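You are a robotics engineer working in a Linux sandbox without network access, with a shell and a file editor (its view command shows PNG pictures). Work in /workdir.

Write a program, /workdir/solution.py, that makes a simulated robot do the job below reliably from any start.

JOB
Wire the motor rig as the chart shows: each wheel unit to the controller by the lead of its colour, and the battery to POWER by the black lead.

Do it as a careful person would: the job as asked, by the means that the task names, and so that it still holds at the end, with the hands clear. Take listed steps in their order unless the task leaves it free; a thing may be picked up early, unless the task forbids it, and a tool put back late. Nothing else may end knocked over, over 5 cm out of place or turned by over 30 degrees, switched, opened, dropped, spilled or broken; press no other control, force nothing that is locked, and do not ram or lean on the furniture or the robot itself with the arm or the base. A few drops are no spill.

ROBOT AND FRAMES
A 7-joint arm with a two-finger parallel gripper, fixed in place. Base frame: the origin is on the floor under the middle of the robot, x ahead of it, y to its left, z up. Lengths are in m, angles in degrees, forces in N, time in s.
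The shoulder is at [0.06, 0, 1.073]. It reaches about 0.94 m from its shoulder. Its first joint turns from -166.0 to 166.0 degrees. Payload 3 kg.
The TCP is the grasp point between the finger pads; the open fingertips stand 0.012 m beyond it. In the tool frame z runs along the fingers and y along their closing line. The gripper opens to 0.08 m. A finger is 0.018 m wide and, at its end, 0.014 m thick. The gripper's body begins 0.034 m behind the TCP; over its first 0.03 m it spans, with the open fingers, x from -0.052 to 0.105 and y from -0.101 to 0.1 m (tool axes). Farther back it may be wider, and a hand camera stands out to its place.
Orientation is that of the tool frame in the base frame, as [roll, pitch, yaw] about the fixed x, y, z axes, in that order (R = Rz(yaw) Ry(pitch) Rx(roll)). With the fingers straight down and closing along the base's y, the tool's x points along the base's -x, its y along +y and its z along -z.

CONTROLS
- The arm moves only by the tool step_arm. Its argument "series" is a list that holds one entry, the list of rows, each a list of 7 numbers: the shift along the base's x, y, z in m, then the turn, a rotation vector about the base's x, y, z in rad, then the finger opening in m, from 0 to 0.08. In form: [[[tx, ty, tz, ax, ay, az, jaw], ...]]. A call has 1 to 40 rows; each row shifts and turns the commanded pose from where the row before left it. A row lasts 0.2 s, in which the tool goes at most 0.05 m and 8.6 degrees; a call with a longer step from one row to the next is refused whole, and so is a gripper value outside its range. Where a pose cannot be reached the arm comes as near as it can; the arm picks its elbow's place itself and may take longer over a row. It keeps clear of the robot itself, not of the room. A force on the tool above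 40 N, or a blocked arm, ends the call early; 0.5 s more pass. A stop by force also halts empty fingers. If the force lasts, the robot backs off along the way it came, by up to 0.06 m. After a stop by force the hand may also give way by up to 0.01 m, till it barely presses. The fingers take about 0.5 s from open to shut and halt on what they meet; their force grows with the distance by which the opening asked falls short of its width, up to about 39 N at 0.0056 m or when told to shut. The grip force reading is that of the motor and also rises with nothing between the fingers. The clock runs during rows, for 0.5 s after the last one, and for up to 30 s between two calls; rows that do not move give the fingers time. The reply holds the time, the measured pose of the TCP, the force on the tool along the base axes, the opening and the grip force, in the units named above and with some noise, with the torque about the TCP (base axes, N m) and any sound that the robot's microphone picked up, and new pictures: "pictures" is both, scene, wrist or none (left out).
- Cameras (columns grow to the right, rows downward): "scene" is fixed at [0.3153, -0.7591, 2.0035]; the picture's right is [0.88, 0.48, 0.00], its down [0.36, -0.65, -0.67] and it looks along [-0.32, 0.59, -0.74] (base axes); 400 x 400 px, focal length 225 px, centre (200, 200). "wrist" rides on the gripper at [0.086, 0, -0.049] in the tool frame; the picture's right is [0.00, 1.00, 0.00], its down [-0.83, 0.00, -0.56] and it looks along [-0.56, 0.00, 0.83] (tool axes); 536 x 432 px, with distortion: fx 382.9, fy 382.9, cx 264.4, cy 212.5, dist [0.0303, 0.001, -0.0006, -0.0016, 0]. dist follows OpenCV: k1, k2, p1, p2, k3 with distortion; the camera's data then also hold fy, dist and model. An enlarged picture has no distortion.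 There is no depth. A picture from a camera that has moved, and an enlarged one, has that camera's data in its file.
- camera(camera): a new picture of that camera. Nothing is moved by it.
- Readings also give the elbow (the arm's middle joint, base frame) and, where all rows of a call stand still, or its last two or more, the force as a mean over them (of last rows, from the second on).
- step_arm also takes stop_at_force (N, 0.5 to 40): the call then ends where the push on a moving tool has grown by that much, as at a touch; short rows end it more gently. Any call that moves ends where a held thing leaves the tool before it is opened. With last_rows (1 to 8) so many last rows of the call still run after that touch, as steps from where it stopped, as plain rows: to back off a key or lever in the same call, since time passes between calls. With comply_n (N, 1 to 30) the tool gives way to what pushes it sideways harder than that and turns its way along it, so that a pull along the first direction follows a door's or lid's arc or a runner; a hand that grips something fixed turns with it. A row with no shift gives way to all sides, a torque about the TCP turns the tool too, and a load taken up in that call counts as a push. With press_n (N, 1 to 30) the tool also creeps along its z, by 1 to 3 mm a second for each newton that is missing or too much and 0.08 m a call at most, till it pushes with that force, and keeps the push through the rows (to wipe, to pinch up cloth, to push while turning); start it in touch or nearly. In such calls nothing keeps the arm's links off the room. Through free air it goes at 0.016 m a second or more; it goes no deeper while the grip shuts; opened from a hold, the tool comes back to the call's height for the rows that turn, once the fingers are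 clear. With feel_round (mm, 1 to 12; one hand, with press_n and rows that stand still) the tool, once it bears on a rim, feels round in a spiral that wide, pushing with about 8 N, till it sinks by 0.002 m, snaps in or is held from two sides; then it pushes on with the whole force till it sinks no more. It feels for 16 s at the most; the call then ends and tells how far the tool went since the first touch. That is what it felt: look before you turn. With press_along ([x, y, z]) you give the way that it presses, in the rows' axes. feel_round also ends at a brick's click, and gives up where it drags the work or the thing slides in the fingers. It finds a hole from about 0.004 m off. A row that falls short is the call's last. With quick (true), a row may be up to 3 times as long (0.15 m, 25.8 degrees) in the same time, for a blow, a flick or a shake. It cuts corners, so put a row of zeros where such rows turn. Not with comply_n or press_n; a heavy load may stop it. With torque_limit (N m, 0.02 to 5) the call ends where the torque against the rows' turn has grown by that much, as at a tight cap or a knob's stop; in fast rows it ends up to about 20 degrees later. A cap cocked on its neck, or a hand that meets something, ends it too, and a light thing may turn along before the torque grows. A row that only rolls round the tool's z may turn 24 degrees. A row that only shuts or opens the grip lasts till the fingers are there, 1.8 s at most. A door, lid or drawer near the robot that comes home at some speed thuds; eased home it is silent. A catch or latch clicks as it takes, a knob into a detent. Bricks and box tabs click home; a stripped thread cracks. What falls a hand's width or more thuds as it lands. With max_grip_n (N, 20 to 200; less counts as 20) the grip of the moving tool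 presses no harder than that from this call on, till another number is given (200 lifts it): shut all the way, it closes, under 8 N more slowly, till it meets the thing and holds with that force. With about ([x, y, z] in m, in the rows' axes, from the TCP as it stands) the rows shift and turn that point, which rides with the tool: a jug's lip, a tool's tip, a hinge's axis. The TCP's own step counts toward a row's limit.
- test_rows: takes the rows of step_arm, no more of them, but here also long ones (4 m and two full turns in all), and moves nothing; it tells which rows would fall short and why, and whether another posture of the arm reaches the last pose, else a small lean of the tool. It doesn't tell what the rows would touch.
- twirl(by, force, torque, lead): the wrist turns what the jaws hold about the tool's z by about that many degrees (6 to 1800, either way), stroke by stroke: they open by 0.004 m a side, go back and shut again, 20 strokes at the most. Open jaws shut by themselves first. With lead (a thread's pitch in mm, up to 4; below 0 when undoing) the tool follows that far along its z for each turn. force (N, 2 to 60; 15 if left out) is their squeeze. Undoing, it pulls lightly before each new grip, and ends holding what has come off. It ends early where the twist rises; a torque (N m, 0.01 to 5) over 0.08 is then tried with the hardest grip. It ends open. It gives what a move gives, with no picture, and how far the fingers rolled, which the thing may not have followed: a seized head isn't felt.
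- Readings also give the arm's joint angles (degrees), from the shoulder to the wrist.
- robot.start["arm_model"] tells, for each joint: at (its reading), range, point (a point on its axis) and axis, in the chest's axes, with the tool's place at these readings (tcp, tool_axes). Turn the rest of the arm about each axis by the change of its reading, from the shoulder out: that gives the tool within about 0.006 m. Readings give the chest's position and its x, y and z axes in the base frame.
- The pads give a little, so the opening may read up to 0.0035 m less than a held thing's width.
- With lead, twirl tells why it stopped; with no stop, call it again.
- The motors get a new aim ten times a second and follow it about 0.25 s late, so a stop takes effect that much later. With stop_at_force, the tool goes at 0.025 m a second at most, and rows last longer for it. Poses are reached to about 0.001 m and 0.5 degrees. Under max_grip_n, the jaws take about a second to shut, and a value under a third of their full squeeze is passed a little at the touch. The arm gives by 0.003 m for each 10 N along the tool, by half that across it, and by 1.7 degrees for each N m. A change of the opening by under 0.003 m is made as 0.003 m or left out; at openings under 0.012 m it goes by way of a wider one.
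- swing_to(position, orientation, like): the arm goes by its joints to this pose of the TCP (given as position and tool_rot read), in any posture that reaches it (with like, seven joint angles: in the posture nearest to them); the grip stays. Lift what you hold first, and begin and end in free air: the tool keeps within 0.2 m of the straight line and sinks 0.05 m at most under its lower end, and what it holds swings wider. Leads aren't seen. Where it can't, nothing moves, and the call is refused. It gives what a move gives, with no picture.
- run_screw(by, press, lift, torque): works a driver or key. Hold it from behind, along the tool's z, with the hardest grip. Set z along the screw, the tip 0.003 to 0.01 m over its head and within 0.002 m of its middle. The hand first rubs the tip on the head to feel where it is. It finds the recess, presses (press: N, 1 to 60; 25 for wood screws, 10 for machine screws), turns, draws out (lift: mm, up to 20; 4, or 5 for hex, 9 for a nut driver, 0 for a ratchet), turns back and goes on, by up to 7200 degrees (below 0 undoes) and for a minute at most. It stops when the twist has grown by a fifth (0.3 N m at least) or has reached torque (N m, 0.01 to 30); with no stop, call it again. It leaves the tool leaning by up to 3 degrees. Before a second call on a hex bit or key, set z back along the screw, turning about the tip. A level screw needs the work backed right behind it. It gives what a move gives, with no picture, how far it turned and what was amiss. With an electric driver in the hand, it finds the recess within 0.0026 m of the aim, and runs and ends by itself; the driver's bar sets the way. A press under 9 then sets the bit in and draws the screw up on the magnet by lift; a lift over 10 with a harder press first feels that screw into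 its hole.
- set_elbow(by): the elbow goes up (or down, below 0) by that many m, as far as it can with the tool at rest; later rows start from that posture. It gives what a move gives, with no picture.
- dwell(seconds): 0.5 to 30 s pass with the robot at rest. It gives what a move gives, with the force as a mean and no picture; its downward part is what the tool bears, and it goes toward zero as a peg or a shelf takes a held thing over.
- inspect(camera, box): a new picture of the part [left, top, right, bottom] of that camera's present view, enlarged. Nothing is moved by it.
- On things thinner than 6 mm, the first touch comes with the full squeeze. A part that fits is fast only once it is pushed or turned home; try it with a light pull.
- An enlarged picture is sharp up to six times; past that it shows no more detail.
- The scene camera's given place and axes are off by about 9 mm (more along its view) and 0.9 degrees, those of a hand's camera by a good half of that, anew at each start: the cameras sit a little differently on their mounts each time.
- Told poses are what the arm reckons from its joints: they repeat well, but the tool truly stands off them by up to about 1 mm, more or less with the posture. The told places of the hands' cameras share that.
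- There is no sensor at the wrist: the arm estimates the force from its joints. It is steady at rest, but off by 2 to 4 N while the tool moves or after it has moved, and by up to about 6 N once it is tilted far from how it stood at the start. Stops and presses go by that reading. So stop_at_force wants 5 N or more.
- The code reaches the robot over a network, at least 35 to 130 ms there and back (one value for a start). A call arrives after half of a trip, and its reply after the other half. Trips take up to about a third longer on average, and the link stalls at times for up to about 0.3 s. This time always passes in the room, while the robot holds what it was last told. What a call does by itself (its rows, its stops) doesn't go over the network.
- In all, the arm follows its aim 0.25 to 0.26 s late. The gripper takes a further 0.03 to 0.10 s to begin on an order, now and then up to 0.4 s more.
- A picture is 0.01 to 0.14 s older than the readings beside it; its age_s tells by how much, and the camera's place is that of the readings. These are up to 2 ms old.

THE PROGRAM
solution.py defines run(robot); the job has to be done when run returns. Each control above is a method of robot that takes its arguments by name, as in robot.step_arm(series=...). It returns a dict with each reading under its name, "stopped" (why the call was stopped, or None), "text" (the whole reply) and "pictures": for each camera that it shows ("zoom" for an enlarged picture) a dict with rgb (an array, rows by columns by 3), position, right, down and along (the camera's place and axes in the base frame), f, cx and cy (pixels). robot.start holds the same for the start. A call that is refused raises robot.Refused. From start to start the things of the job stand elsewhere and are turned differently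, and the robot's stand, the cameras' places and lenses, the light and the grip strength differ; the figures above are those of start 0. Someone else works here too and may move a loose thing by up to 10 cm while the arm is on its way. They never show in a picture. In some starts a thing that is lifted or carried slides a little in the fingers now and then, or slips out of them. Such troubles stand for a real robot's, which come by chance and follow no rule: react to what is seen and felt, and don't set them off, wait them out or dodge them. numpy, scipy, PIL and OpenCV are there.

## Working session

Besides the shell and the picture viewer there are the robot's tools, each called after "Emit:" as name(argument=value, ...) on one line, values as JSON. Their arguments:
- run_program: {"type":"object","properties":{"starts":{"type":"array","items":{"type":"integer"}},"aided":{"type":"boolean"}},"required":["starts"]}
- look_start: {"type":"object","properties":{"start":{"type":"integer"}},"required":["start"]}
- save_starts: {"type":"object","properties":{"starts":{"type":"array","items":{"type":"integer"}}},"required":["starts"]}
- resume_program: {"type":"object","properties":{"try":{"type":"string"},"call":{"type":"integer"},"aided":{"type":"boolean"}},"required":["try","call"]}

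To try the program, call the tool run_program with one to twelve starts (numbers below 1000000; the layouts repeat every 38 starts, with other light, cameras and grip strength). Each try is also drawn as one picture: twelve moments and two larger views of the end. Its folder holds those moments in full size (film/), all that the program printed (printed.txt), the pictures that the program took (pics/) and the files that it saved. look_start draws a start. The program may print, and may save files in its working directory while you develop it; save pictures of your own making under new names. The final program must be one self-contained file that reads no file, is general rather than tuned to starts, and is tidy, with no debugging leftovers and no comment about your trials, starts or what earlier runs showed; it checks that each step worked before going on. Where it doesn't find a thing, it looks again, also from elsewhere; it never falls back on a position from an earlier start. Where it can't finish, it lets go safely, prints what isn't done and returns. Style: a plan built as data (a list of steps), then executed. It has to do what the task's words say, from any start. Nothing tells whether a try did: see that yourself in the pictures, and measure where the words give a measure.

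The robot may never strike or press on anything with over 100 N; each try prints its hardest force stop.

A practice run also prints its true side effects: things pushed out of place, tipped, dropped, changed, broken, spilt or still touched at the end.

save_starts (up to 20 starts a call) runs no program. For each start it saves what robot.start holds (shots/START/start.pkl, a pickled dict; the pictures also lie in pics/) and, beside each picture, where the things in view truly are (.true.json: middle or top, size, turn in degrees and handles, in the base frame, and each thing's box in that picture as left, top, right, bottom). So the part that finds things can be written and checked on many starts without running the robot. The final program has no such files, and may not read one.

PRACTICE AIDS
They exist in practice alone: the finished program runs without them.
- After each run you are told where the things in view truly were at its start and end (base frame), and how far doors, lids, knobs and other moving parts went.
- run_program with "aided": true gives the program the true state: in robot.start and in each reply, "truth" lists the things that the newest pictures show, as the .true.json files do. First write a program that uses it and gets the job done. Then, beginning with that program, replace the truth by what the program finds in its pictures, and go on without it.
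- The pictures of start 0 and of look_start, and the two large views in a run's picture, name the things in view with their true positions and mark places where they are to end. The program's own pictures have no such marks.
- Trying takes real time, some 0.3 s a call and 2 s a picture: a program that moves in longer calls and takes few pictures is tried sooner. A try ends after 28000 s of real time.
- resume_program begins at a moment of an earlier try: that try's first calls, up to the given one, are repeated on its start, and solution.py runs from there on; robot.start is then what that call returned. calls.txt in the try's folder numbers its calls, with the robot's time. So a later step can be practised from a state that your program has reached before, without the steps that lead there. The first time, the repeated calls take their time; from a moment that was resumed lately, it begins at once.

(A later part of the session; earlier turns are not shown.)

Emit:
run_program(starts=[32,33,34,35,36,37,253,200,201,202,203,204])

```text
start 32: the program ran to its end; ended at 359 s after 177 calls; force stops 0; side effects: none; picture: runs/033_start32/film.png
truly, at the start (base frame, m): red motor lead middle [0.27, 0.526, 0.743]; red motor plug middle [0.38, 0.602, 0.747], turned -34.0 degrees; green motor lead middle [0.376, 0.394, 0.743]; green motor plug middle [0.394, 0.511, 0.747], turned -19.0 degrees; green motor plug middle [0.489, 0.478, 0.747], turned -19.0 degrees; blue motor lead middle [0.095, 0.679, 0.743]; black power lead middle [0.317, 0.363, 0.743]; black power plug middle [0.422, 0.445, 0.747], turned -74.0 degrees; black power plug middle [0.45, 0.349, 0.747], turned -74.0 degrees
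truly, at the end (base frame, m): red motor lead middle [0.274, 0.606, 0.758]; red motor plug middle [0.317, 0.734, 0.78], turned -45.0 degrees; red motor plug middle [0.392, 0.659, 0.78], turned -45.0 degrees; green motor lead middle [0.403, 0.487, 0.759]; green motor plug middle [0.425, 0.627, 0.78], turned -45.0 degrees; green motor plug middle [0.565, 0.487, 0.78], turned -45.0 degrees; blue motor lead middle [0.281, 0.628, 0.765]; blue motor plug middle [0.246, 0.805, 0.78], turned -45.0 degrees; blue motor plug middle [0.457, 0.594, 0.78], turned -45.0 degrees; black power lead middle [0.484, 0.407, 0.758]; black power plug middle [0.49, 0.562, 0.78], turned -45.0 degrees; black power plug middle [0.643, 0.409, 0.78], turned -45.0 degrees
The rig is wired.

start 33: the program ran to its end; ended at 358 s after 182 calls; force stops 0; side effects: none; picture: runs/033_start33/film.png
truly, at the start (base frame, m): red motor lead middle [0.307, 0.411, 0.743]; red motor plug middle [0.383, 0.521, 0.747], turned -57.0 degrees; red motor plug middle [0.438, 0.438, 0.747], turned -57.0 degrees; green motor lead middle [0.451, 0.243, 0.744]; green motor plug middle [0.49, 0.376, 0.747], turned -35.0 degrees; green motor plug middle [0.564, 0.305, 0.747], turned -35.0 degrees; blue motor lead middle [0.193, 0.521, 0.743]; blue motor plug middle [0.211, 0.654, 0.747], turned -30.0 degrees; blue motor plug middle [0.298, 0.604, 0.747], turned -30.0 degrees; black power lead middle [0.517, 0.243, 0.743]; black power plug middle [0.553, 0.371, 0.747], turned -37.0 degrees; black power plug middle [0.633, 0.31, 0.747], turned -38.0 degrees
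truly, at the end (base frame, m): red motor lead middle [0.337, 0.473, 0.757]; red motor plug middle [0.388, 0.593, 0.78], turned -45.0 degrees; red motor plug middle [0.463, 0.518, 0.78], turned -45.0 degrees; green motor lead middle [0.482, 0.335, 0.758]; green motor plug middle [0.495, 0.486, 0.78], turned -45.0 degrees; green motor plug middle [0.635, 0.346, 0.78], turned -45.0 degrees; blue motor lead middle [0.352, 0.487, 0.764]; blue motor plug middle [0.317, 0.664, 0.78], turned -45.0 degrees; blue motor plug middle [0.528, 0.453, 0.78], turned -45.0 degrees; black power lead middle [0.555, 0.265, 0.758]; black power plug middle [0.56, 0.421, 0.78], turned -45.0 degrees; black power plug middle [0.713, 0.268, 0.78], turned -45.0 degrees
The rig is wired.

start 34: the program ran to its end; ended at 392 s after 195 calls; force stops 0; side effects: none; picture: runs/033_start34/film.png
truly, at the start (base frame, m): green motor lead middle [0.433, 0.39, 0.743]; blue motor lead middle [0.199, 0.631, 0.743]; black power lead middle [0.519, 0.201, 0.743]; black power plug middle [0.51, 0.335, 0.747], turned -18.0 degrees; black power plug middle [0.605, 0.303, 0.747], turned -18.0 degrees
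truly, at the end (base frame, m): red motor lead middle [0.373, 0.507, 0.757]; red motor plug middle [0.423, 0.628, 0.78], turned -45.0 degrees; red motor plug middle [0.498, 0.553, 0.78], turned -45.0 degrees; green motor lead middle [0.517, 0.37, 0.758]; green motor plug middle [0.531, 0.521, 0.78], turned -45.0 degrees; green motor plug middle [0.671, 0.381, 0.78], turned -45.0 degrees; blue motor lead middle [0.387, 0.522, 0.764]; blue motor plug middle [0.352, 0.699, 0.78], turned -45.0 degrees; blue motor plug middle [0.563, 0.488, 0.78], turned -45.0 degrees; black power lead middle [0.59, 0.3, 0.758]; black power plug middle [0.596, 0.456, 0.779], turned -45.0 degrees; black power plug middle [0.749, 0.303, 0.78], turned -45.0 degrees
The rig is wired.

start 35: the program ran to its end; ended at 374 s after 181 calls; force stops 0; side effects: none; picture: runs/033_start35/film.png
truly, at the start (base frame, m): red motor lead middle [0.266, 0.404, 0.744]; red motor plug middle [0.331, 0.519, 0.747], turned -51.0 degrees; red motor plug middle [0.394, 0.445, 0.747], turned -53.0 degrees; green motor lead middle [0.319, 0.424, 0.743]; green motor plug middle [0.417, 0.511, 0.747], turned -68.0 degrees; green motor plug middle [0.454, 0.418, 0.747], turned -70.0 degrees; blue motor lead middle [0.116, 0.661, 0.743]; blue motor plug middle [0.249, 0.656, 0.747], turned -70.0 degrees; black power lead middle [0.563, 0.188, 0.743]; black power plug middle [0.607, 0.314, 0.747], turned -41.0 degrees; black power plug middle [0.682, 0.248, 0.747], turned -41.0 degrees
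truly, at the end (base frame, m): red motor lead middle [0.302, 0.507, 0.757]; red motor plug middle [0.352, 0.628, 0.78], turned -45.0 degrees; red motor plug middle [0.427, 0.553, 0.78], turned -45.0 degrees; green motor lead middle [0.447, 0.371, 0.757]; green motor plug middle [0.46, 0.521, 0.78], turned -45.0 degrees; green motor plug middle [0.6, 0.381, 0.78], turned -45.0 degrees; blue motor lead middle [0.316, 0.523, 0.764]; blue motor plug middle [0.281, 0.699, 0.78], turned -45.0 degrees; blue motor plug middle [0.492, 0.488, 0.78], turned -45.0 degrees; black power lead middle [0.519, 0.3, 0.759]; black power plug middle [0.525, 0.456, 0.78], turned -45.0 degrees; black power plug middle [0.678, 0.303, 0.78], turned -45.0 degrees
The rig is wired.

start 36: the program ran to its end; ended at 374 s after 182 calls; force stops 0; side effects: none; picture: runs/033_start36/film.png
truly, at the start (base frame, m): red motor lead middle [0.305, 0.494, 0.743]; red motor plug middle [0.381, 0.604, 0.747], turned -57.0 degrees; red motor plug middle [0.436, 0.52, 0.747], turned -57.0 degrees; green motor lead middle [0.452, 0.358, 0.744]; green motor plug middle [0.531, 0.465, 0.747], turned -59.0 degrees; green motor plug middle [0.583, 0.38, 0.747], turned -59.0 degrees; blue motor lead middle [0.22, 0.601, 0.743]; blue motor plug middle [0.232, 0.734, 0.747], turned -27.0 degrees; black power lead middle [0.361, 0.282, 0.742]; black power plug middle [0.47, 0.36, 0.747], turned -76.0 degrees; black power plug middle [0.494, 0.263, 0.747], turned -76.0 degrees; wiring chart middle [0.735, 0.628, 0.873], turned -42.0 degrees
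truly, at the end (base frame, m): red motor lead middle [0.346, 0.535, 0.758]; red motor plug middle [0.388, 0.664, 0.78], turned -45.0 degrees; red motor plug middle [0.463, 0.589, 0.78], turned -45.0 degrees; green motor lead middle [0.484, 0.403, 0.759]; green motor plug middle [0.495, 0.556, 0.78], turned -45.0 degrees; green motor plug middle [0.635, 0.416, 0.78], turned -45.0 degrees; blue motor lead middle [0.351, 0.558, 0.764]; blue motor plug middle [0.317, 0.734, 0.78], turned -45.0 degrees; blue motor plug middle [0.528, 0.524, 0.78], turned -45.0 degrees; black power lead middle [0.554, 0.336, 0.759]; black power plug middle [0.561, 0.491, 0.78], turned -45.0 degrees; black power plug middle [0.713, 0.338, 0.78], turned -45.0 degrees
The rig is wired.

start 37: the program ran to its end; ended at 382 s after 194 calls; force stops 0; side effects: none; picture: runs/033_start37/film.png
truly, at the start (base frame, m): red motor lead middle [0.321, 0.519, 0.743]; red motor plug middle [0.4, 0.627, 0.747], turned -58.0 degrees; red motor plug middle [0.453, 0.543, 0.747], turned -58.0 degrees; green motor lead middle [0.501, 0.368, 0.743]; green motor plug middle [0.532, 0.498, 0.747], turned -35.0 degrees; green motor plug middle [0.613, 0.44, 0.747], turned -36.0 degrees; blue motor lead middle [0.183, 0.665, 0.743]; blue motor plug middle [0.283, 0.754, 0.747], turned -70.0 degrees; blue motor plug middle [0.316, 0.659, 0.747], turned -70.0 degrees; black power lead middle [0.509, 0.271, 0.744]; black power plug middle [0.607, 0.361, 0.747], turned -70.0 degrees
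truly, at the end (base frame, m): red motor lead middle [0.381, 0.57, 0.758]; red motor plug middle [0.423, 0.699, 0.78], turned -45.0 degrees; red motor plug middle [0.498, 0.624, 0.78], turned -45.0 degrees; green motor lead middle [0.517, 0.441, 0.758]; green motor plug middle [0.53, 0.592, 0.78], turned -45.0 degrees; green motor plug middle [0.67, 0.452, 0.78], turned -45.0 degrees; blue motor lead middle [0.387, 0.594, 0.764]; blue motor plug middle [0.352, 0.77, 0.78], turned -45.0 degrees; blue motor plug middle [0.563, 0.559, 0.78], turned -45.0 degrees; black power lead middle [0.59, 0.371, 0.759]; black power plug middle [0.596, 0.527, 0.78], turned -45.0 degrees; black power plug middle [0.749, 0.374, 0.78], turned -45.0 degrees
connect the green lead to the controller: the plug has to be freed from another lead first
The rig is wired.

start 253: the program ran to its end; ended at 420 s after 202 calls; force stops 0; side effects: none; picture: runs/033_start253/film.png
truly, at the start (base frame, m): red motor lead middle [0.306, 0.264, 0.743]; red motor plug middle [0.373, 0.381, 0.747], turned -51.0 degrees; red motor plug middle [0.433, 0.301, 0.747], turned -53.0 degrees; green motor lead middle [0.285, 0.277, 0.744]; green motor plug middle [0.405, 0.334, 0.747], turned -50.0 degrees; blue motor lead middle [0.144, 0.473, 0.743]; black power lead middle [0.409, 0.084, 0.741]; black power plug middle [0.392, 0.217, 0.747], turned -15.0 degrees; black power plug middle [0.489, 0.191, 0.747], turned -15.0 degrees
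truly, at the end (base frame, m): red motor lead middle [0.368, 0.411, 0.769]; red motor plug middle [0.353, 0.558, 0.78], turned -45.0 degrees; red motor plug middle [0.427, 0.483, 0.78], turned -45.0 degrees; green motor lead middle [0.434, 0.338, 0.766]; green motor plug middle [0.46, 0.45, 0.78], turned -45.0 degrees; green motor plug middle [0.6, 0.31, 0.78], turned 135.0 degrees; blue motor lead middle [0.317, 0.453, 0.763]; blue motor plug middle [0.282, 0.628, 0.78], turned -45.0 degrees; blue motor plug middle [0.492, 0.418, 0.78], turned -45.0 degrees; black power lead middle [0.52, 0.229, 0.759]; black power plug middle [0.525, 0.385, 0.78], turned -45.0 degrees; black power plug middle [0.678, 0.232, 0.78], turned -45.0 degrees
The rig is wired.

start 200: the program ran to its end; ended at 373 s after 181 calls; force stops 0; side effects: none; picture: runs/033_start200/film.png
truly, at the start (base frame, m): red motor lead middle [0.277, 0.498, 0.743]; red motor plug middle [0.31, 0.627, 0.747], turned -36.0 degrees; red motor plug middle [0.391, 0.568, 0.747], turned -36.0 degrees; green motor lead middle [0.418, 0.36, 0.743]; green motor plug middle [0.419, 0.494, 0.747], turned -22.0 degrees; green motor plug middle [0.511, 0.456, 0.747], turned -22.0 degrees; blue motor lead middle [0.117, 0.648, 0.743]; blue motor plug middle [0.25, 0.637, 0.747], turned -73.0 degrees; black power lead middle [0.335, 0.303, 0.742]; black power plug middle [0.436, 0.39, 0.747], turned -73.0 degrees; black power plug middle [0.469, 0.295, 0.747], turned -70.0 degrees
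truly, at the end (base frame, m): red motor lead middle [0.31, 0.57, 0.758]; red motor plug middle [0.352, 0.699, 0.78], turned -45.0 degrees; red motor plug middle [0.427, 0.624, 0.78], turned -45.0 degrees; green motor lead middle [0.451, 0.437, 0.758]; green motor plug middle [0.46, 0.592, 0.78], turned -45.0 degrees; green motor plug middle [0.6, 0.452, 0.78], turned -45.0 degrees; blue motor lead middle [0.316, 0.594, 0.764]; blue motor plug middle [0.281, 0.77, 0.78], turned -45.0 degrees; blue motor plug middle [0.492, 0.559, 0.78], turned -45.0 degrees; black power lead middle [0.519, 0.371, 0.759]; black power plug middle [0.525, 0.527, 0.78], turned -45.0 degrees; black power plug middle [0.678, 0.374, 0.78], turned -45.0 degrees
The rig is wired.

start 201: the program ran to its end; ended at 392 s after 192 calls; force stops 0; side effects: none; picture: runs/033_start201/film.png
truly, at the start (base frame, m): red motor lead middle [0.469, 0.302, 0.743]; red motor plug middle [0.51, 0.429, 0.747], turned -40.0 degrees; red motor plug middle [0.587, 0.366, 0.747], turned -40.0 degrees; green motor lead middle [0.571, 0.334, 0.743]; green motor plug middle [0.629, 0.454, 0.747], turned -48.0 degrees; green motor plug middle [0.696, 0.38, 0.747], turned -48.0 degrees; blue motor lead middle [0.282, 0.484, 0.743]; blue motor plug middle [0.341, 0.604, 0.747], turned -48.0 degrees; blue motor plug middle [0.407, 0.529, 0.747], turned -48.0 degrees; black power lead middle [0.59, 0.119, 0.741]; black power plug middle [0.614, 0.25, 0.747], turned -32.0 degrees
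truly, at the end (base frame, m): red motor lead middle [0.449, 0.502, 0.758]; red motor plug middle [0.494, 0.628, 0.78], turned -45.0 degrees; red motor plug middle [0.569, 0.553, 0.78], turned -45.0 degrees; green motor lead middle [0.588, 0.37, 0.758]; green motor plug middle [0.601, 0.521, 0.78], turned -45.0 degrees; green motor plug middle [0.741, 0.381, 0.78], turned -45.0 degrees; blue motor lead middle [0.459, 0.523, 0.76]; blue motor plug middle [0.423, 0.699, 0.78], turned -45.0 degrees; blue motor plug middle [0.634, 0.488, 0.78], turned -45.0 degrees; black power lead middle [0.661, 0.3, 0.759]; black power plug middle [0.667, 0.456, 0.78], turned -45.0 degrees; black power plug middle [0.819, 0.303, 0.78], turned -45.0 degrees
The rig is wired.

start 202: the program ran to its end; ended at 356 s after 182 calls; force stops 0; side effects: none; picture: runs/033_start202/film.png
truly, at the start (base frame, m): red motor lead middle [0.331, 0.426, 0.743]; red motor plug middle [0.403, 0.539, 0.747], turned -54.0 degrees; red motor plug middle [0.461, 0.458, 0.747], turned -54.0 degrees; green motor lead middle [0.413, 0.332, 0.743]; green motor plug middle [0.502, 0.432, 0.747], turned -64.0 degrees; green motor plug middle [0.546, 0.342, 0.747], turned -64.0 degrees; blue motor lead middle [0.211, 0.459, 0.742]; black power lead middle [0.571, 0.22, 0.743]; black power plug middle [0.641, 0.333, 0.747], turned -54.0 degrees; black power plug middle [0.7, 0.252, 0.747], turned -54.0 degrees
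truly, at the end (base frame, m): red motor lead middle [0.377, 0.503, 0.758]; red motor plug middle [0.423, 0.628, 0.78], turned -45.0 degrees; red motor plug middle [0.498, 0.554, 0.78], turned -45.0 degrees; green motor lead middle [0.517, 0.371, 0.758]; green motor plug middle [0.53, 0.521, 0.78], turned -45.0 degrees; green motor plug middle [0.671, 0.381, 0.78], turned -45.0 degrees; blue motor lead middle [0.387, 0.522, 0.764]; blue motor plug middle [0.352, 0.699, 0.78], turned -45.0 degrees; blue motor plug middle [0.563, 0.488, 0.78], turned -45.0 degrees; black power lead middle [0.59, 0.3, 0.759]; black power plug middle [0.596, 0.456, 0.78], turned -45.0 degrees; black power plug middle [0.749, 0.303, 0.78], turned -45.0 degrees
The rig is wired.

start 203: the program ran to its end; ended at 415 s after 200 calls; force stops 0; side effects: none; picture: runs/033_start203/film.png
truly, at the start (base frame, m): red motor lead middle [0.181, 0.548, 0.744]; red motor plug middle [0.29, 0.639, 0.747], turned -84.0 degrees; red motor plug middle [0.3, 0.539, 0.747], turned -84.0 degrees; green motor lead middle [0.35, 0.383, 0.743]; green motor plug middle [0.402, 0.505, 0.747], turned -45.0 degrees; green motor plug middle [0.473, 0.435, 0.747], turned -45.0 degrees; blue motor lead middle [0.092, 0.48, 0.741]; blue motor plug middle [0.218, 0.525, 0.747], turned -48.0 degrees; black power lead middle [0.4, 0.254, 0.743]; black power plug middle [0.466, 0.37, 0.747], turned -52.0 degrees; black power plug middle [0.528, 0.292, 0.747], turned -52.0 degrees
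truly, at the end (base frame, m): red motor lead middle [0.262, 0.558, 0.759]; red motor plug middle [0.282, 0.699, 0.78], turned -45.0 degrees; red motor plug middle [0.357, 0.624, 0.78], turned -45.0 degrees; green motor lead middle [0.376, 0.441, 0.757]; green motor plug middle [0.389, 0.591, 0.78], turned -45.0 degrees; green motor plug middle [0.529, 0.451, 0.78], turned -45.0 degrees; blue motor lead middle [0.246, 0.595, 0.76]; blue motor plug middle [0.211, 0.77, 0.78], turned -45.0 degrees; blue motor plug middle [0.422, 0.559, 0.78], turned -45.0 degrees; black power lead middle [0.448, 0.371, 0.759]; black power plug middle [0.454, 0.527, 0.78], turned -45.0 degrees; black power plug middle [0.607, 0.374, 0.78], turned -45.0 degrees
connect the blue lead to the wheel unit: the plug has to be freed from another lead first
The rig is wired.

start 204: the program ran to its end; ended at 396 s after 196 calls; force stops 0; side effects: none; picture: runs/033_start204/film.png
truly, at the start (base frame, m): red motor lead middle [0.338, 0.497, 0.743]; green motor lead middle [0.412, 0.393, 0.743]; blue motor lead middle [0.199, 0.567, 0.743]; black power lead middle [0.604, 0.289, 0.743]; black power plug middle [0.722, 0.353, 0.747], turned -40.0 degrees
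truly, at the end (base frame, m): red motor lead middle [0.378, 0.572, 0.758]; red motor plug middle [0.423, 0.699, 0.78], turned -45.0 degrees; red motor plug middle [0.498, 0.624, 0.78], turned -45.0 degrees; green motor lead middle [0.517, 0.442, 0.758]; green motor plug middle [0.53, 0.592, 0.78], turned -45.0 degrees; green motor plug middle [0.67, 0.452, 0.78], turned -45.0 degrees; blue motor lead middle [0.387, 0.593, 0.764]; blue motor plug middle [0.352, 0.77, 0.78], turned -45.0 degrees; blue motor plug middle [0.563, 0.559, 0.78], turned -45.0 degrees; black power lead middle [0.59, 0.371, 0.759]; black power plug middle [0.596, 0.527, 0.78], turned -45.0 degrees; black power plug middle [0.748, 0.374, 0.78], turned -45.0 degrees
The rig is wired.
```

View /workdir/runs/033_start253/film.png

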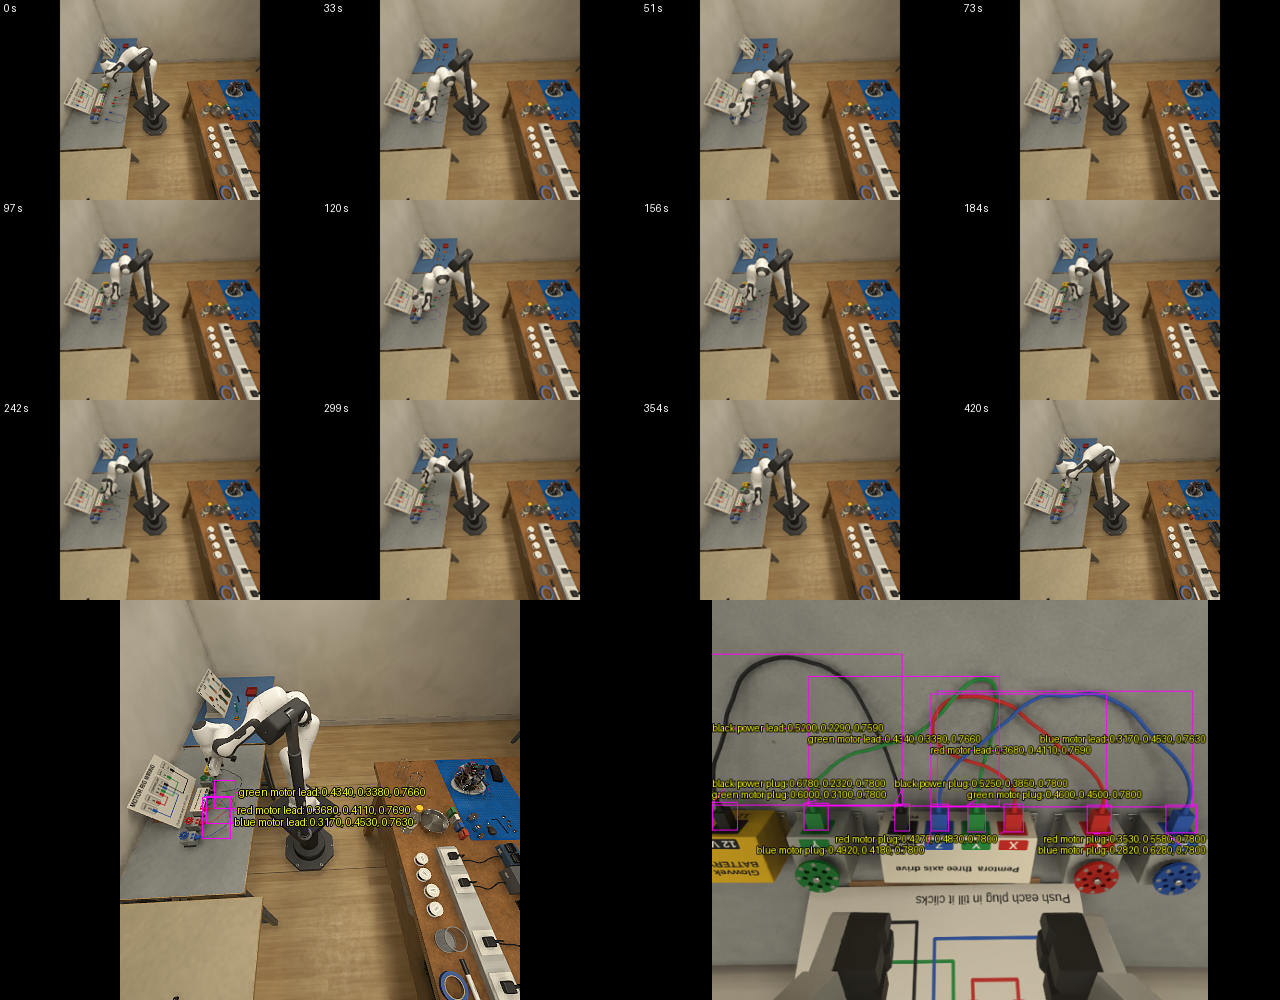

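```bash
cd /workdir; cat dev/pv.py; ls runs/033_start253 runs/033_start253/pics | head -150 | tr '\n' ' '; tail -5 runs/033_start253/calls.txt | cut -c1-300
```

```text
import sys,cv2,numpy as np,glob
exec('def sheet'+open('/workdir/dev/replay.py').read().split('def sheet')[1])
ims=[]
for a in sys.argv[2:]:
    d,ks=a.split(':'); F=sorted(glob.glob('/workdir/runs/%s/pics/*_wrist.png'%d))
    for k in ks.split(','):
        for f in (F[int(k.split('-')[0]):int(k.split('-')[1])+1] if '-' in k else [F[int(k)]]):
            im=(255*(cv2.imread(f)[...,::-1]/255)**0.75).astype(np.uint8).copy(); cv2.putText(im,'%d (%s)'%(F.index(f),f[-13:-10]),(3,30),0,1,(255,255,0),2); ims.append(im)
c=int(sys.argv[1]); sheet(ims,c,scale=min(1,1650/536/c))
runs/033_start253: calls.txt film film.png pics printed.txt solution.py  runs/033_start253/pics: 000_scene.json 000_scene.png 000_wrist.json 000_wrist.png 001_wrist.json 001_wrist.png 002_wrist.json 002_wrist.png 003_wrist.json 003_wrist.png 005_wrist.json 005_wrist.png 006_wrist.json 006_wrist.png 008_wrist.json 008_wrist.png 009_wrist.json 009_wrist.png 010_wrist.json 010_wrist.png 019_wrist.json 019_wrist.png 022_wrist.json 022_wrist.png 023_zoom.json 023_zoom.png 038_wrist.json 038_wrist.png 046_wrist.json 046_wrist.png 054_wrist.json 054_wrist.png 063_wrist.json 063_wrist.png 066_wrist.json 066_wrist.png 067_zoom.json 067_zoom.png 081_wrist.json 081_wrist.png 089_wrist.json 089_wrist.png 092_wrist.json 092_wrist.png 093_zoom.json 093_zoom.png 107_wrist.json 107_wrist.png 114_wrist.json 114_wrist.png 117_wrist.json 117_wrist.png 118_zoom.json 118_zoom.png 131_wrist.json 131_wrist.png 138_wrist.json 138_wrist.png 141_wrist.json 141_wrist.png 142_zoom.json 142_zoom.png 155_wrist.json 155_wrist.png 162_wrist.json 162_wrist.png 165_wrist.json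 165_wrist.png 166_zoom.json 166_zoom.png 179_wrist.json 179_wrist.png 180_wrist.json 180_wrist.png 187_wrist.json 187_wrist.png 189_wrist.json 189_wrist.png 190_zoom.json 190_zoom.png 203_wrist.json 203_wrist.png 204_wrist.json 204_wrist.png 213_wrist.json 213_wrist.png 220_wrist.json 220_wrist.png 222_wrist.json 222_wrist.png 223_zoom.json 223_zoom.png 236_wrist.json 236_wrist.png 237_wrist.json 237_wrist.png 238_wrist.json 238_wrist.png 239_wrist.json 239_wrist.png 198 412.3 s step_arm
199 414.1 s step_arm
200 415.9 s step_arm
201 417.6 s step_arm
202 420.2 s step_arm
```

```bash
cd /workdir; python3 - <<'E'
import glob,cv2,numpy as np
rows=[]
for s in (253,37,203):
    F=sorted(glob.glob(f'runs/033_start{s}/pics/*_wrist.png'))[-4:]
    rows.append(np.hstack([cv2.resize((255*(cv2.imread(f)/255)**0.75).astype(np.uint8),None,fx=.78,fy=.78,interpolation=cv2.INTER_AREA) for f in F]))
cv2.imwrite('pics/end033.png',np.vstack(rows))
E
```

```text
(no output)
```

View /workdir/pics/end033.png

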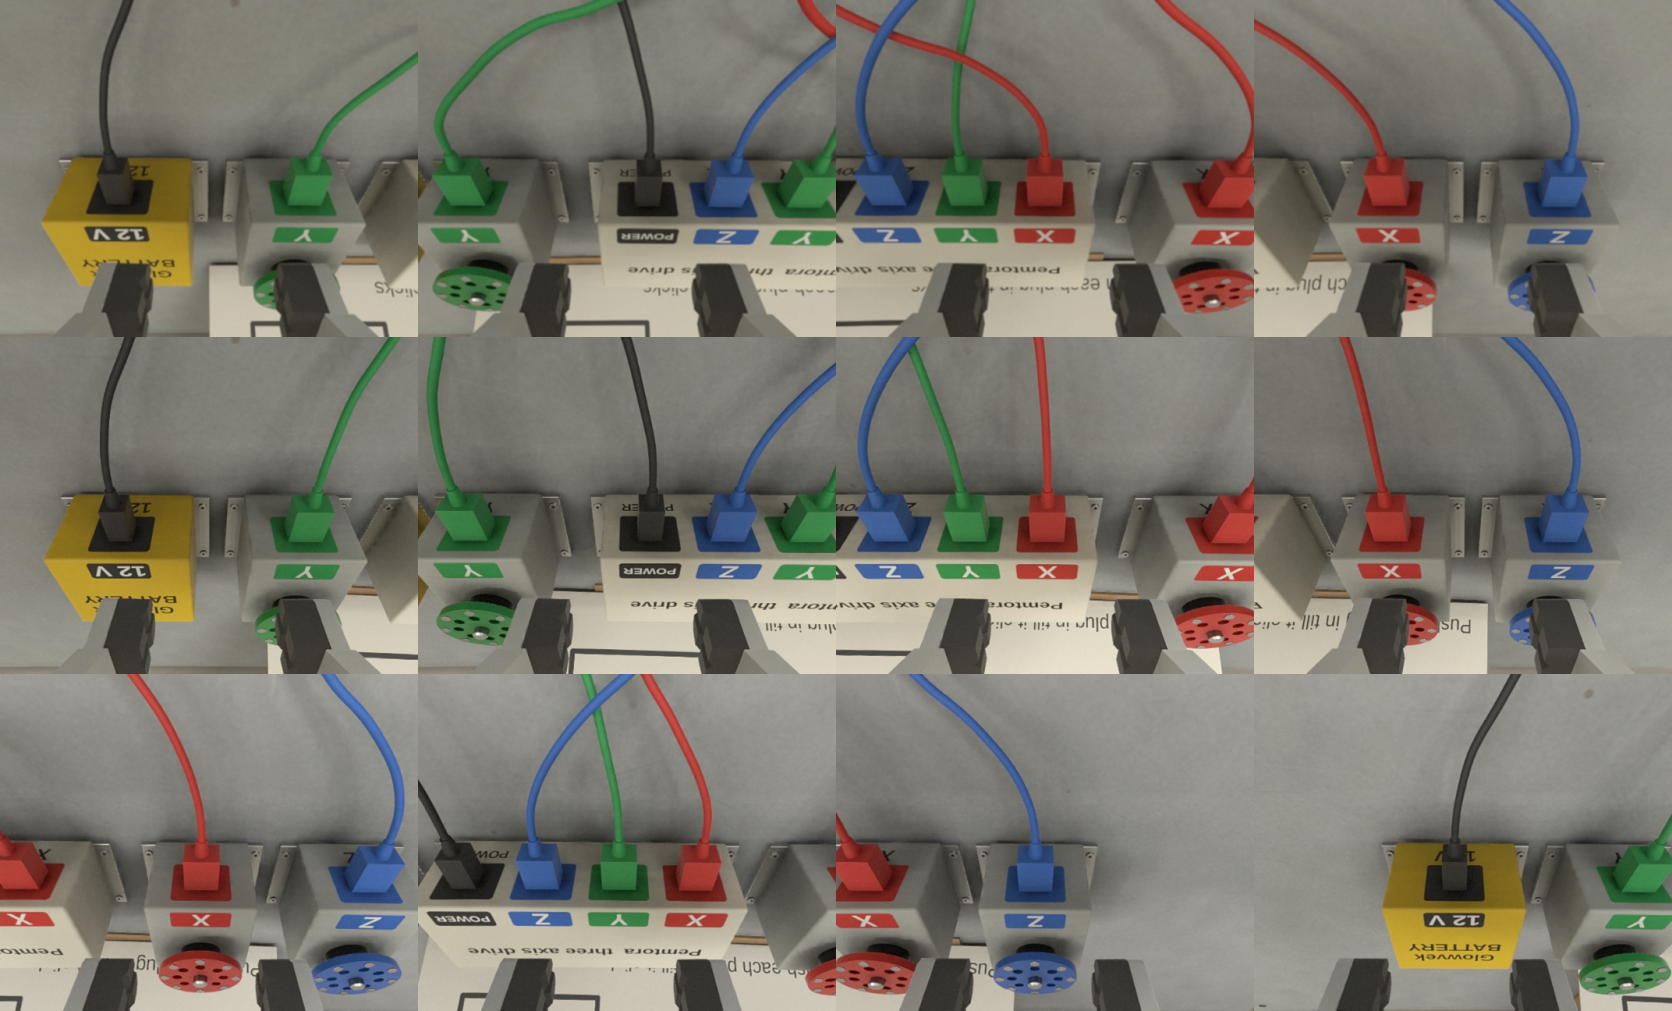

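Emit:
run_program(starts=[3800,7601,11402,15203,19004,22805,26606,30407,34208,38009,41815,45616])

```text
start 3800: the program ran to its end; ended at 362 s after 180 calls; force stops 0; side effects: none; picture: runs/034_start3800/film.png
truly, at the start (base frame, m): red motor lead middle [0.341, 0.488, 0.743]; red motor plug middle [0.465, 0.543, 0.747], turned -48.0 degrees; green motor lead middle [0.43, 0.39, 0.743]; green motor plug middle [0.528, 0.48, 0.747], turned -66.0 degrees; green motor plug middle [0.564, 0.387, 0.747], turned -70.0 degrees; blue motor lead middle [0.233, 0.652, 0.743]; black power lead middle [0.578, 0.309, 0.743]; black power plug middle [0.648, 0.423, 0.747], turned -54.0 degrees; black power plug middle [0.707, 0.342, 0.747], turned -54.0 degrees
truly, at the end (base frame, m): red motor lead middle [0.381, 0.57, 0.758]; red motor plug middle [0.423, 0.699, 0.78], turned -45.0 degrees; red motor plug middle [0.498, 0.624, 0.78], turned -45.0 degrees; green motor lead middle [0.517, 0.441, 0.758]; green motor plug middle [0.53, 0.592, 0.78], turned -45.0 degrees; green motor plug middle [0.67, 0.452, 0.78], turned -45.0 degrees; blue motor lead middle [0.386, 0.594, 0.764]; blue motor plug middle [0.352, 0.77, 0.78], turned -45.0 degrees; blue motor plug middle [0.563, 0.559, 0.78], turned -45.0 degrees; black power lead middle [0.59, 0.371, 0.759]; black power plug middle [0.596, 0.527, 0.78], turned -45.0 degrees; black power plug middle [0.749, 0.374, 0.78], turned -45.0 degrees
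The rig is wired.

start 7601: the program ran to its end; ended at 402 s after 206 calls; force stops 0; side effects: none; picture: runs/034_start7601/film.png
truly, at the start (base frame, m): red motor lead middle [0.265, 0.38, 0.743]; red motor plug middle [0.335, 0.494, 0.747], turned -54.0 degrees; red motor plug middle [0.394, 0.413, 0.747], turned -54.0 degrees; green motor lead middle [0.337, 0.255, 0.744]; green motor plug middle [0.414, 0.364, 0.747], turned -56.0 degrees; green motor plug middle [0.468, 0.277, 0.747], turned -52.0 degrees; blue motor lead middle [0.121, 0.436, 0.743]; blue motor plug middle [0.205, 0.54, 0.747], turned -61.0 degrees; blue motor plug middle [0.254, 0.453, 0.747], turned -61.0 degrees; black power lead middle [0.444, 0.228, 0.743]; black power plug middle [0.508, 0.345, 0.747], turned -51.0 degrees
truly, at the end (base frame, m): red motor lead middle [0.307, 0.432, 0.757]; red motor plug middle [0.352, 0.558, 0.78], turned -45.0 degrees; red motor plug middle [0.427, 0.483, 0.78], turned -45.0 degrees; green motor lead middle [0.447, 0.299, 0.758]; green motor plug middle [0.46, 0.45, 0.78], turned -45.0 degrees; green motor plug middle [0.6, 0.31, 0.78], turned -45.0 degrees; blue motor lead middle [0.317, 0.451, 0.764]; blue motor plug middle [0.282, 0.628, 0.78], turned -45.0 degrees; blue motor plug middle [0.492, 0.418, 0.78], turned -45.0 degrees; black power lead middle [0.522, 0.227, 0.758]; black power plug middle [0.525, 0.385, 0.78], turned -45.0 degrees; black power plug middle [0.678, 0.232, 0.78], turned -45.0 degrees
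The rig is wired.

start 11402: the program ran to its end; ended at 339 s after 180 calls; force stops 0; side effects: none; picture: runs/034_start11402/film.png
truly, at the start (base frame, m): red motor lead middle [0.163, 0.528, 0.743]; red motor plug middle [0.296, 0.534, 0.747], turned -66.0 degrees; green motor lead middle [0.293, 0.362, 0.743]; green motor plug middle [0.354, 0.481, 0.747], turned -49.0 degrees; green motor plug middle [0.42, 0.406, 0.747], turned -49.0 degrees; blue motor lead middle [0.069, 0.471, 0.738]; black power lead middle [0.409, 0.313, 0.743]; black power plug middle [0.493, 0.417, 0.747], turned -61.0 degrees; black power plug middle [0.541, 0.329, 0.747], turned -61.0 degrees
truly, at the end (base frame, m): red motor lead middle [0.239, 0.571, 0.757]; red motor plug middle [0.281, 0.699, 0.78], turned -45.0 degrees; red motor plug middle [0.356, 0.624, 0.78], turned -45.0 degrees; green motor lead middle [0.375, 0.442, 0.759]; green motor plug middle [0.389, 0.592, 0.78], turned -45.0 degrees; green motor plug middle [0.529, 0.452, 0.78], turned -45.0 degrees; blue motor lead middle [0.246, 0.593, 0.763]; blue motor plug middle [0.211, 0.77, 0.78], turned -45.0 degrees; blue motor plug middle [0.422, 0.559, 0.78], turned -45.0 degrees; black power lead middle [0.448, 0.371, 0.758]; black power plug middle [0.454, 0.527, 0.78], turned -45.0 degrees; black power plug middle [0.607, 0.374, 0.779], turned -45.0 degrees
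The rig is wired.

start 15203: the program ran to its end; ended at 345 s after 183 calls; force stops 0; side effects: none; picture: runs/034_start15203/film.png
truly, at the start (base frame, m): red motor lead middle [0.309, 0.356, 0.743]; green motor lead middle [0.398, 0.274, 0.743]; green motor plug middle [0.524, 0.315, 0.747], turned -51.0 degrees; blue motor lead middle [0.115, 0.461, 0.743]; black power lead middle [0.32, 0.254, 0.745]; black power plug middle [0.429, 0.337, 0.747], turned -71.0 degrees; black power plug middle [0.451, 0.239, 0.749], turned -74.0 degrees
truly, at the end (base frame, m): red motor lead middle [0.273, 0.466, 0.758]; red motor plug middle [0.317, 0.593, 0.78], turned -45.0 degrees; red motor plug middle [0.392, 0.518, 0.78], turned -45.0 degrees; green motor lead middle [0.41, 0.336, 0.758]; green motor plug middle [0.425, 0.485, 0.78], turned -45.0 degrees; green motor plug middle [0.564, 0.345, 0.78], turned -45.0 degrees; blue motor lead middle [0.281, 0.487, 0.764]; blue motor plug middle [0.246, 0.664, 0.78], turned -45.0 degrees; blue motor plug middle [0.457, 0.453, 0.78], turned -45.0 degrees; black power lead middle [0.486, 0.263, 0.759]; black power plug middle [0.49, 0.421, 0.78], turned -45.0 degrees; black power plug middle [0.643, 0.268, 0.78], turned -45.0 degrees
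The rig is wired.

start 19004: the program ran to its end; ended at 348 s after 180 calls; force stops 0; side effects: none; picture: runs/034_start19004/film.png
truly, at the start (base frame, m): red motor lead middle [0.278, 0.48, 0.743]; red motor plug middle [0.348, 0.594, 0.747], turned -54.0 degrees; red motor plug middle [0.408, 0.514, 0.747], turned -54.0 degrees; green motor lead middle [0.47, 0.326, 0.743]; green motor plug middle [0.481, 0.459, 0.747], turned -27.0 degrees; green motor plug middle [0.571, 0.414, 0.747], turned -27.0 degrees; blue motor lead middle [0.183, 0.632, 0.743]; black power lead middle [0.596, 0.185, 0.743]; black power plug middle [0.563, 0.315, 0.747], turned -8.0 degrees; black power plug middle [0.662, 0.301, 0.747], turned -8.0 degrees
truly, at the end (base frame, m): red motor lead middle [0.308, 0.572, 0.758]; red motor plug middle [0.352, 0.699, 0.78], turned -45.0 degrees; red motor plug middle [0.427, 0.624, 0.78], turned -45.0 degrees; green motor lead middle [0.447, 0.441, 0.758]; green motor plug middle [0.46, 0.592, 0.78], turned -45.0 degrees; green motor plug middle [0.6, 0.452, 0.78], turned -45.0 degrees; blue motor lead middle [0.317, 0.593, 0.764]; blue motor plug middle [0.281, 0.77, 0.78], turned -45.0 degrees; blue motor plug middle [0.492, 0.559, 0.78], turned -45.0 degrees; black power lead middle [0.519, 0.371, 0.759]; black power plug middle [0.525, 0.527, 0.78], turned -45.0 degrees; black power plug middle [0.678, 0.374, 0.78], turned -45.0 degrees
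The rig is wired.

start 22805: the program ran to its end; ended at 386 s after 196 calls; force stops 0; side effects: none; picture: runs/034_start22805/film.png
truly, at the start (base frame, m): red motor lead middle [0.262, 0.408, 0.743]; red motor plug middle [0.336, 0.519, 0.747], turned -56.0 degrees; red motor plug middle [0.393, 0.437, 0.747], turned -56.0 degrees; green motor lead middle [0.383, 0.348, 0.743]; green motor plug middle [0.452, 0.466, 0.747], turned -56.0 degrees; green motor plug middle [0.509, 0.383, 0.747], turned -56.0 degrees; black power lead middle [0.53, 0.227, 0.743]; black power plug middle [0.64, 0.303, 0.747], turned -78.0 degrees; black power plug middle [0.662, 0.205, 0.747], turned -78.0 degrees
truly, at the end (base frame, m): red motor lead middle [0.341, 0.485, 0.76]; red motor plug middle [0.352, 0.628, 0.78], turned -45.0 degrees; red motor plug middle [0.427, 0.553, 0.78], turned -45.0 degrees; green motor lead middle [0.442, 0.376, 0.758]; green motor plug middle [0.46, 0.521, 0.78], turned -45.0 degrees; green motor plug middle [0.6, 0.381, 0.78], turned -45.0 degrees; blue motor lead middle [0.318, 0.522, 0.764]; blue motor plug middle [0.282, 0.699, 0.78], turned -45.0 degrees; blue motor plug middle [0.492, 0.488, 0.78], turned -45.0 degrees; black power lead middle [0.519, 0.3, 0.759]; black power plug middle [0.525, 0.456, 0.78], turned -45.0 degrees; black power plug middle [0.678, 0.303, 0.78], turned -45.0 degrees
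connect the red lead to the controller: the plug has to be freed from another lead first
The rig is wired.

start 26606: the program ran to its end; ended at 438 s after 210 calls; force stops 0; side effects: none; picture: runs/034_start26606/film.png
truly, at the start (base frame, m): red motor lead middle [0.346, 0.493, 0.743]; red motor plug middle [0.397, 0.617, 0.747], turned -45.0 degrees; red motor plug middle [0.468, 0.546, 0.747], turned -45.0 degrees; green motor lead middle [0.343, 0.445, 0.744]; green motor plug middle [0.419, 0.555, 0.747], turned -57.0 degrees; green motor plug middle [0.473, 0.471, 0.747], turned -57.0 degrees; blue motor lead middle [0.224, 0.61, 0.743]; blue motor plug middle [0.347, 0.663, 0.747], turned -44.0 degrees; black power lead middle [0.406, 0.261, 0.742]; black power plug middle [0.467, 0.38, 0.747], turned -49.0 degrees; black power plug middle [0.533, 0.305, 0.747], turned -49.0 degrees
truly, at the end (base frame, m): red motor lead middle [0.364, 0.529, 0.76]; red motor plug middle [0.388, 0.664, 0.78], turned -45.0 degrees; red motor plug middle [0.463, 0.589, 0.78], turned -45.0 degrees; green motor lead middle [0.484, 0.404, 0.758]; green motor plug middle [0.495, 0.556, 0.78], turned -45.0 degrees; green motor plug middle [0.635, 0.416, 0.78], turned -45.0 degrees; blue motor lead middle [0.352, 0.559, 0.763]; blue motor plug middle [0.317, 0.734, 0.78], turned -45.0 degrees; blue motor plug middle [0.528, 0.524, 0.78], turned -45.0 degrees; black power lead middle [0.555, 0.335, 0.759]; black power plug middle [0.561, 0.491, 0.78], turned -45.0 degrees; black power plug middle [0.713, 0.339, 0.78], turned -45.0 degrees
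connect the red lead to the controller: the plug has to be freed from another lead first
The rig is wired.

start 30407: the program ran to its end; ended at 342 s after 178 calls; force stops 0; side effects: none; picture: runs/034_start30407/film.png
truly, at the start (base frame, m): red motor lead middle [0.235, 0.396, 0.743]; green motor lead middle [0.375, 0.351, 0.744]; green motor plug middle [0.497, 0.408, 0.747], turned -48.0 degrees; blue motor lead middle [0.125, 0.569, 0.743]; black power lead middle [0.367, 0.297, 0.743]; black power plug middle [0.493, 0.341, 0.747], turned -49.0 degrees
truly, at the end (base frame, m): red motor lead middle [0.273, 0.536, 0.758]; red motor plug middle [0.317, 0.664, 0.78], turned -45.0 degrees; red motor plug middle [0.392, 0.589, 0.78], turned -45.0 degrees; green motor lead middle [0.412, 0.405, 0.758]; green motor plug middle [0.424, 0.556, 0.78], turned -45.0 degrees; green motor plug middle [0.564, 0.416, 0.78], turned -45.0 degrees; blue motor lead middle [0.281, 0.557, 0.764]; blue motor plug middle [0.246, 0.734, 0.78], turned -45.0 degrees; blue motor plug middle [0.457, 0.524, 0.78], turned -45.0 degrees; black power lead middle [0.486, 0.333, 0.759]; black power plug middle [0.49, 0.491, 0.78], turned -45.0 degrees; black power plug middle [0.642, 0.339, 0.78], turned -45.0 degrees
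The rig is wired.

start 34208: the program ran to its end; ended at 381 s after 204 calls; force stops 0; side effects: none; picture: runs/034_start34208/film.png
truly, at the start (base frame, m): red motor lead middle [0.323, 0.413, 0.743]; red motor plug middle [0.428, 0.496, 0.747], turned -30.0 degrees; green motor lead middle [0.485, 0.31, 0.743]; green motor plug middle [0.503, 0.442, 0.747], turned -30.0 degrees; green motor plug middle [0.59, 0.393, 0.747], turned -30.0 degrees; blue motor lead middle [0.229, 0.589, 0.743]; black power lead middle [0.591, 0.145, 0.743]; black power plug middle [0.554, 0.273, 0.747], turned -6.0 degrees; black power plug middle [0.654, 0.263, 0.747], turned -6.0 degrees
truly, at the end (base frame, m): red motor lead middle [0.344, 0.536, 0.757]; red motor plug middle [0.388, 0.664, 0.78], turned -45.0 degrees; red motor plug middle [0.463, 0.589, 0.78], turned -45.0 degrees; green motor lead middle [0.482, 0.405, 0.757]; green motor plug middle [0.495, 0.556, 0.78], turned -44.0 degrees; green motor plug middle [0.635, 0.416, 0.78], turned -45.0 degrees; blue motor lead middle [0.352, 0.557, 0.764]; blue motor plug middle [0.317, 0.734, 0.78], turned -45.0 degrees; blue motor plug middle [0.528, 0.524, 0.78], turned -45.0 degrees; black power lead middle [0.555, 0.336, 0.759]; black power plug middle [0.561, 0.491, 0.78], turned -45.0 degrees; black power plug middle [0.713, 0.338, 0.78], turned -45.0 degrees
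The rig is wired.

start 38009: the program ran to its end; ended at 383 s after 193 calls; force stops 0; side effects: none; picture: runs/034_start38009/film.png
truly, at the start (base frame, m): red motor lead middle [0.392, 0.41, 0.743]; green motor lead middle [0.584, 0.208, 0.743]; green motor plug middle [0.585, 0.341, 0.747], turned -22.0 degrees; green motor plug middle [0.677, 0.302, 0.747], turned -23.0 degrees; blue motor lead middle [0.269, 0.492, 0.743]; black power lead middle [0.531, 0.143, 0.743]; black power plug middle [0.535, 0.275, 0.747], turned -22.0 degrees; black power plug middle [0.627, 0.238, 0.747], turned -24.0 degrees
truly, at the end (base frame, m): red motor lead middle [0.414, 0.466, 0.757]; red motor plug middle [0.459, 0.593, 0.78], turned -45.0 degrees; red motor plug middle [0.534, 0.518, 0.78], turned -45.0 degrees; green motor lead middle [0.552, 0.336, 0.759]; green motor plug middle [0.566, 0.485, 0.78], turned -45.0 degrees; green motor plug middle [0.706, 0.345, 0.78], turned -45.0 degrees; blue motor lead middle [0.423, 0.487, 0.763]; blue motor plug middle [0.388, 0.664, 0.78], turned -45.0 degrees; blue motor plug middle [0.599, 0.453, 0.78], turned -45.0 degrees; black power lead middle [0.627, 0.263, 0.759]; black power plug middle [0.631, 0.421, 0.78], turned -45.0 degrees; black power plug middle [0.784, 0.268, 0.78], turned -45.0 degrees
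The rig is wired.

start 41815: the program ran to its end; ended at 380 s after 194 calls; force stops 0; side effects: none; picture: runs/034_start41815/film.png
truly, at the start (base frame, m): red motor lead middle [0.316, 0.385, 0.743]; red motor plug middle [0.339, 0.517, 0.747], turned -32.0 degrees; red motor plug middle [0.424, 0.464, 0.747], turned -32.0 degrees; green motor lead middle [0.472, 0.278, 0.743]; green motor plug middle [0.443, 0.408, 0.747], turned -10.0 degrees; green motor plug middle [0.542, 0.392, 0.747], turned -10.0 degrees; blue motor lead middle [0.19, 0.615, 0.743]; blue motor plug middle [0.322, 0.635, 0.747], turned -60.0 degrees; black power lead middle [0.631, 0.212, 0.743]; black power plug middle [0.68, 0.336, 0.747], turned -44.0 degrees
truly, at the end (base frame, m): red motor lead middle [0.337, 0.543, 0.758]; red motor plug middle [0.388, 0.664, 0.78], turned -45.0 degrees; red motor plug middle [0.463, 0.589, 0.78], turned -45.0 degrees; green motor lead middle [0.482, 0.406, 0.758]; green motor plug middle [0.495, 0.556, 0.78], turned -45.0 degrees; green motor plug middle [0.635, 0.416, 0.78], turned -45.0 degrees; blue motor lead middle [0.351, 0.558, 0.764]; blue motor plug middle [0.317, 0.734, 0.78], turned -45.0 degrees; blue motor plug middle [0.528, 0.524, 0.78], turned -45.0 degrees; black power lead middle [0.555, 0.336, 0.759]; black power plug middle [0.561, 0.491, 0.78], turned -45.0 degrees; black power plug middle [0.713, 0.339, 0.78], turned -45.0 degrees
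The rig is wired.

start 45616: the program ran to its end; ended at 432 s after 215 calls; force stops 0; side effects: none; picture: runs/034_start45616/film.png
truly, at the start (base frame, m): red motor lead middle [0.386, 0.347, 0.743]; red motor plug middle [0.38, 0.481, 0.747], turned -19.0 degrees; red motor plug middle [0.474, 0.448, 0.747], turned -19.0 degrees; green motor lead middle [0.533, 0.257, 0.743]; green motor plug middle [0.519, 0.389, 0.747], turned -16.0 degrees; green motor plug middle [0.615, 0.361, 0.747], turned -16.0 degrees; blue motor lead middle [0.156, 0.503, 0.742]; blue motor plug middle [0.29, 0.507, 0.747], turned -66.0 degrees; black power lead middle [0.52, 0.177, 0.744]; black power plug middle [0.581, 0.295, 0.747], turned -49.0 degrees; black power plug middle [0.646, 0.219, 0.747], turned -49.0 degrees
truly, at the end (base frame, m): red motor lead middle [0.378, 0.502, 0.758]; red motor plug middle [0.423, 0.628, 0.78], turned -45.0 degrees; red motor plug middle [0.498, 0.553, 0.78], turned -45.0 degrees; green motor lead middle [0.521, 0.367, 0.758]; green motor plug middle [0.531, 0.521, 0.78], turned -45.0 degrees; green motor plug middle [0.671, 0.381, 0.78], turned -45.0 degrees; blue motor lead middle [0.388, 0.523, 0.76]; blue motor plug middle [0.352, 0.699, 0.78], turned -45.0 degrees; blue motor plug middle [0.563, 0.488, 0.78], turned -45.0 degrees; black power lead middle [0.59, 0.301, 0.76]; black power plug middle [0.596, 0.456, 0.78], turned -45.0 degrees; black power plug middle [0.749, 0.303, 0.78], turned -45.0 degrees
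The rig is wired.
```

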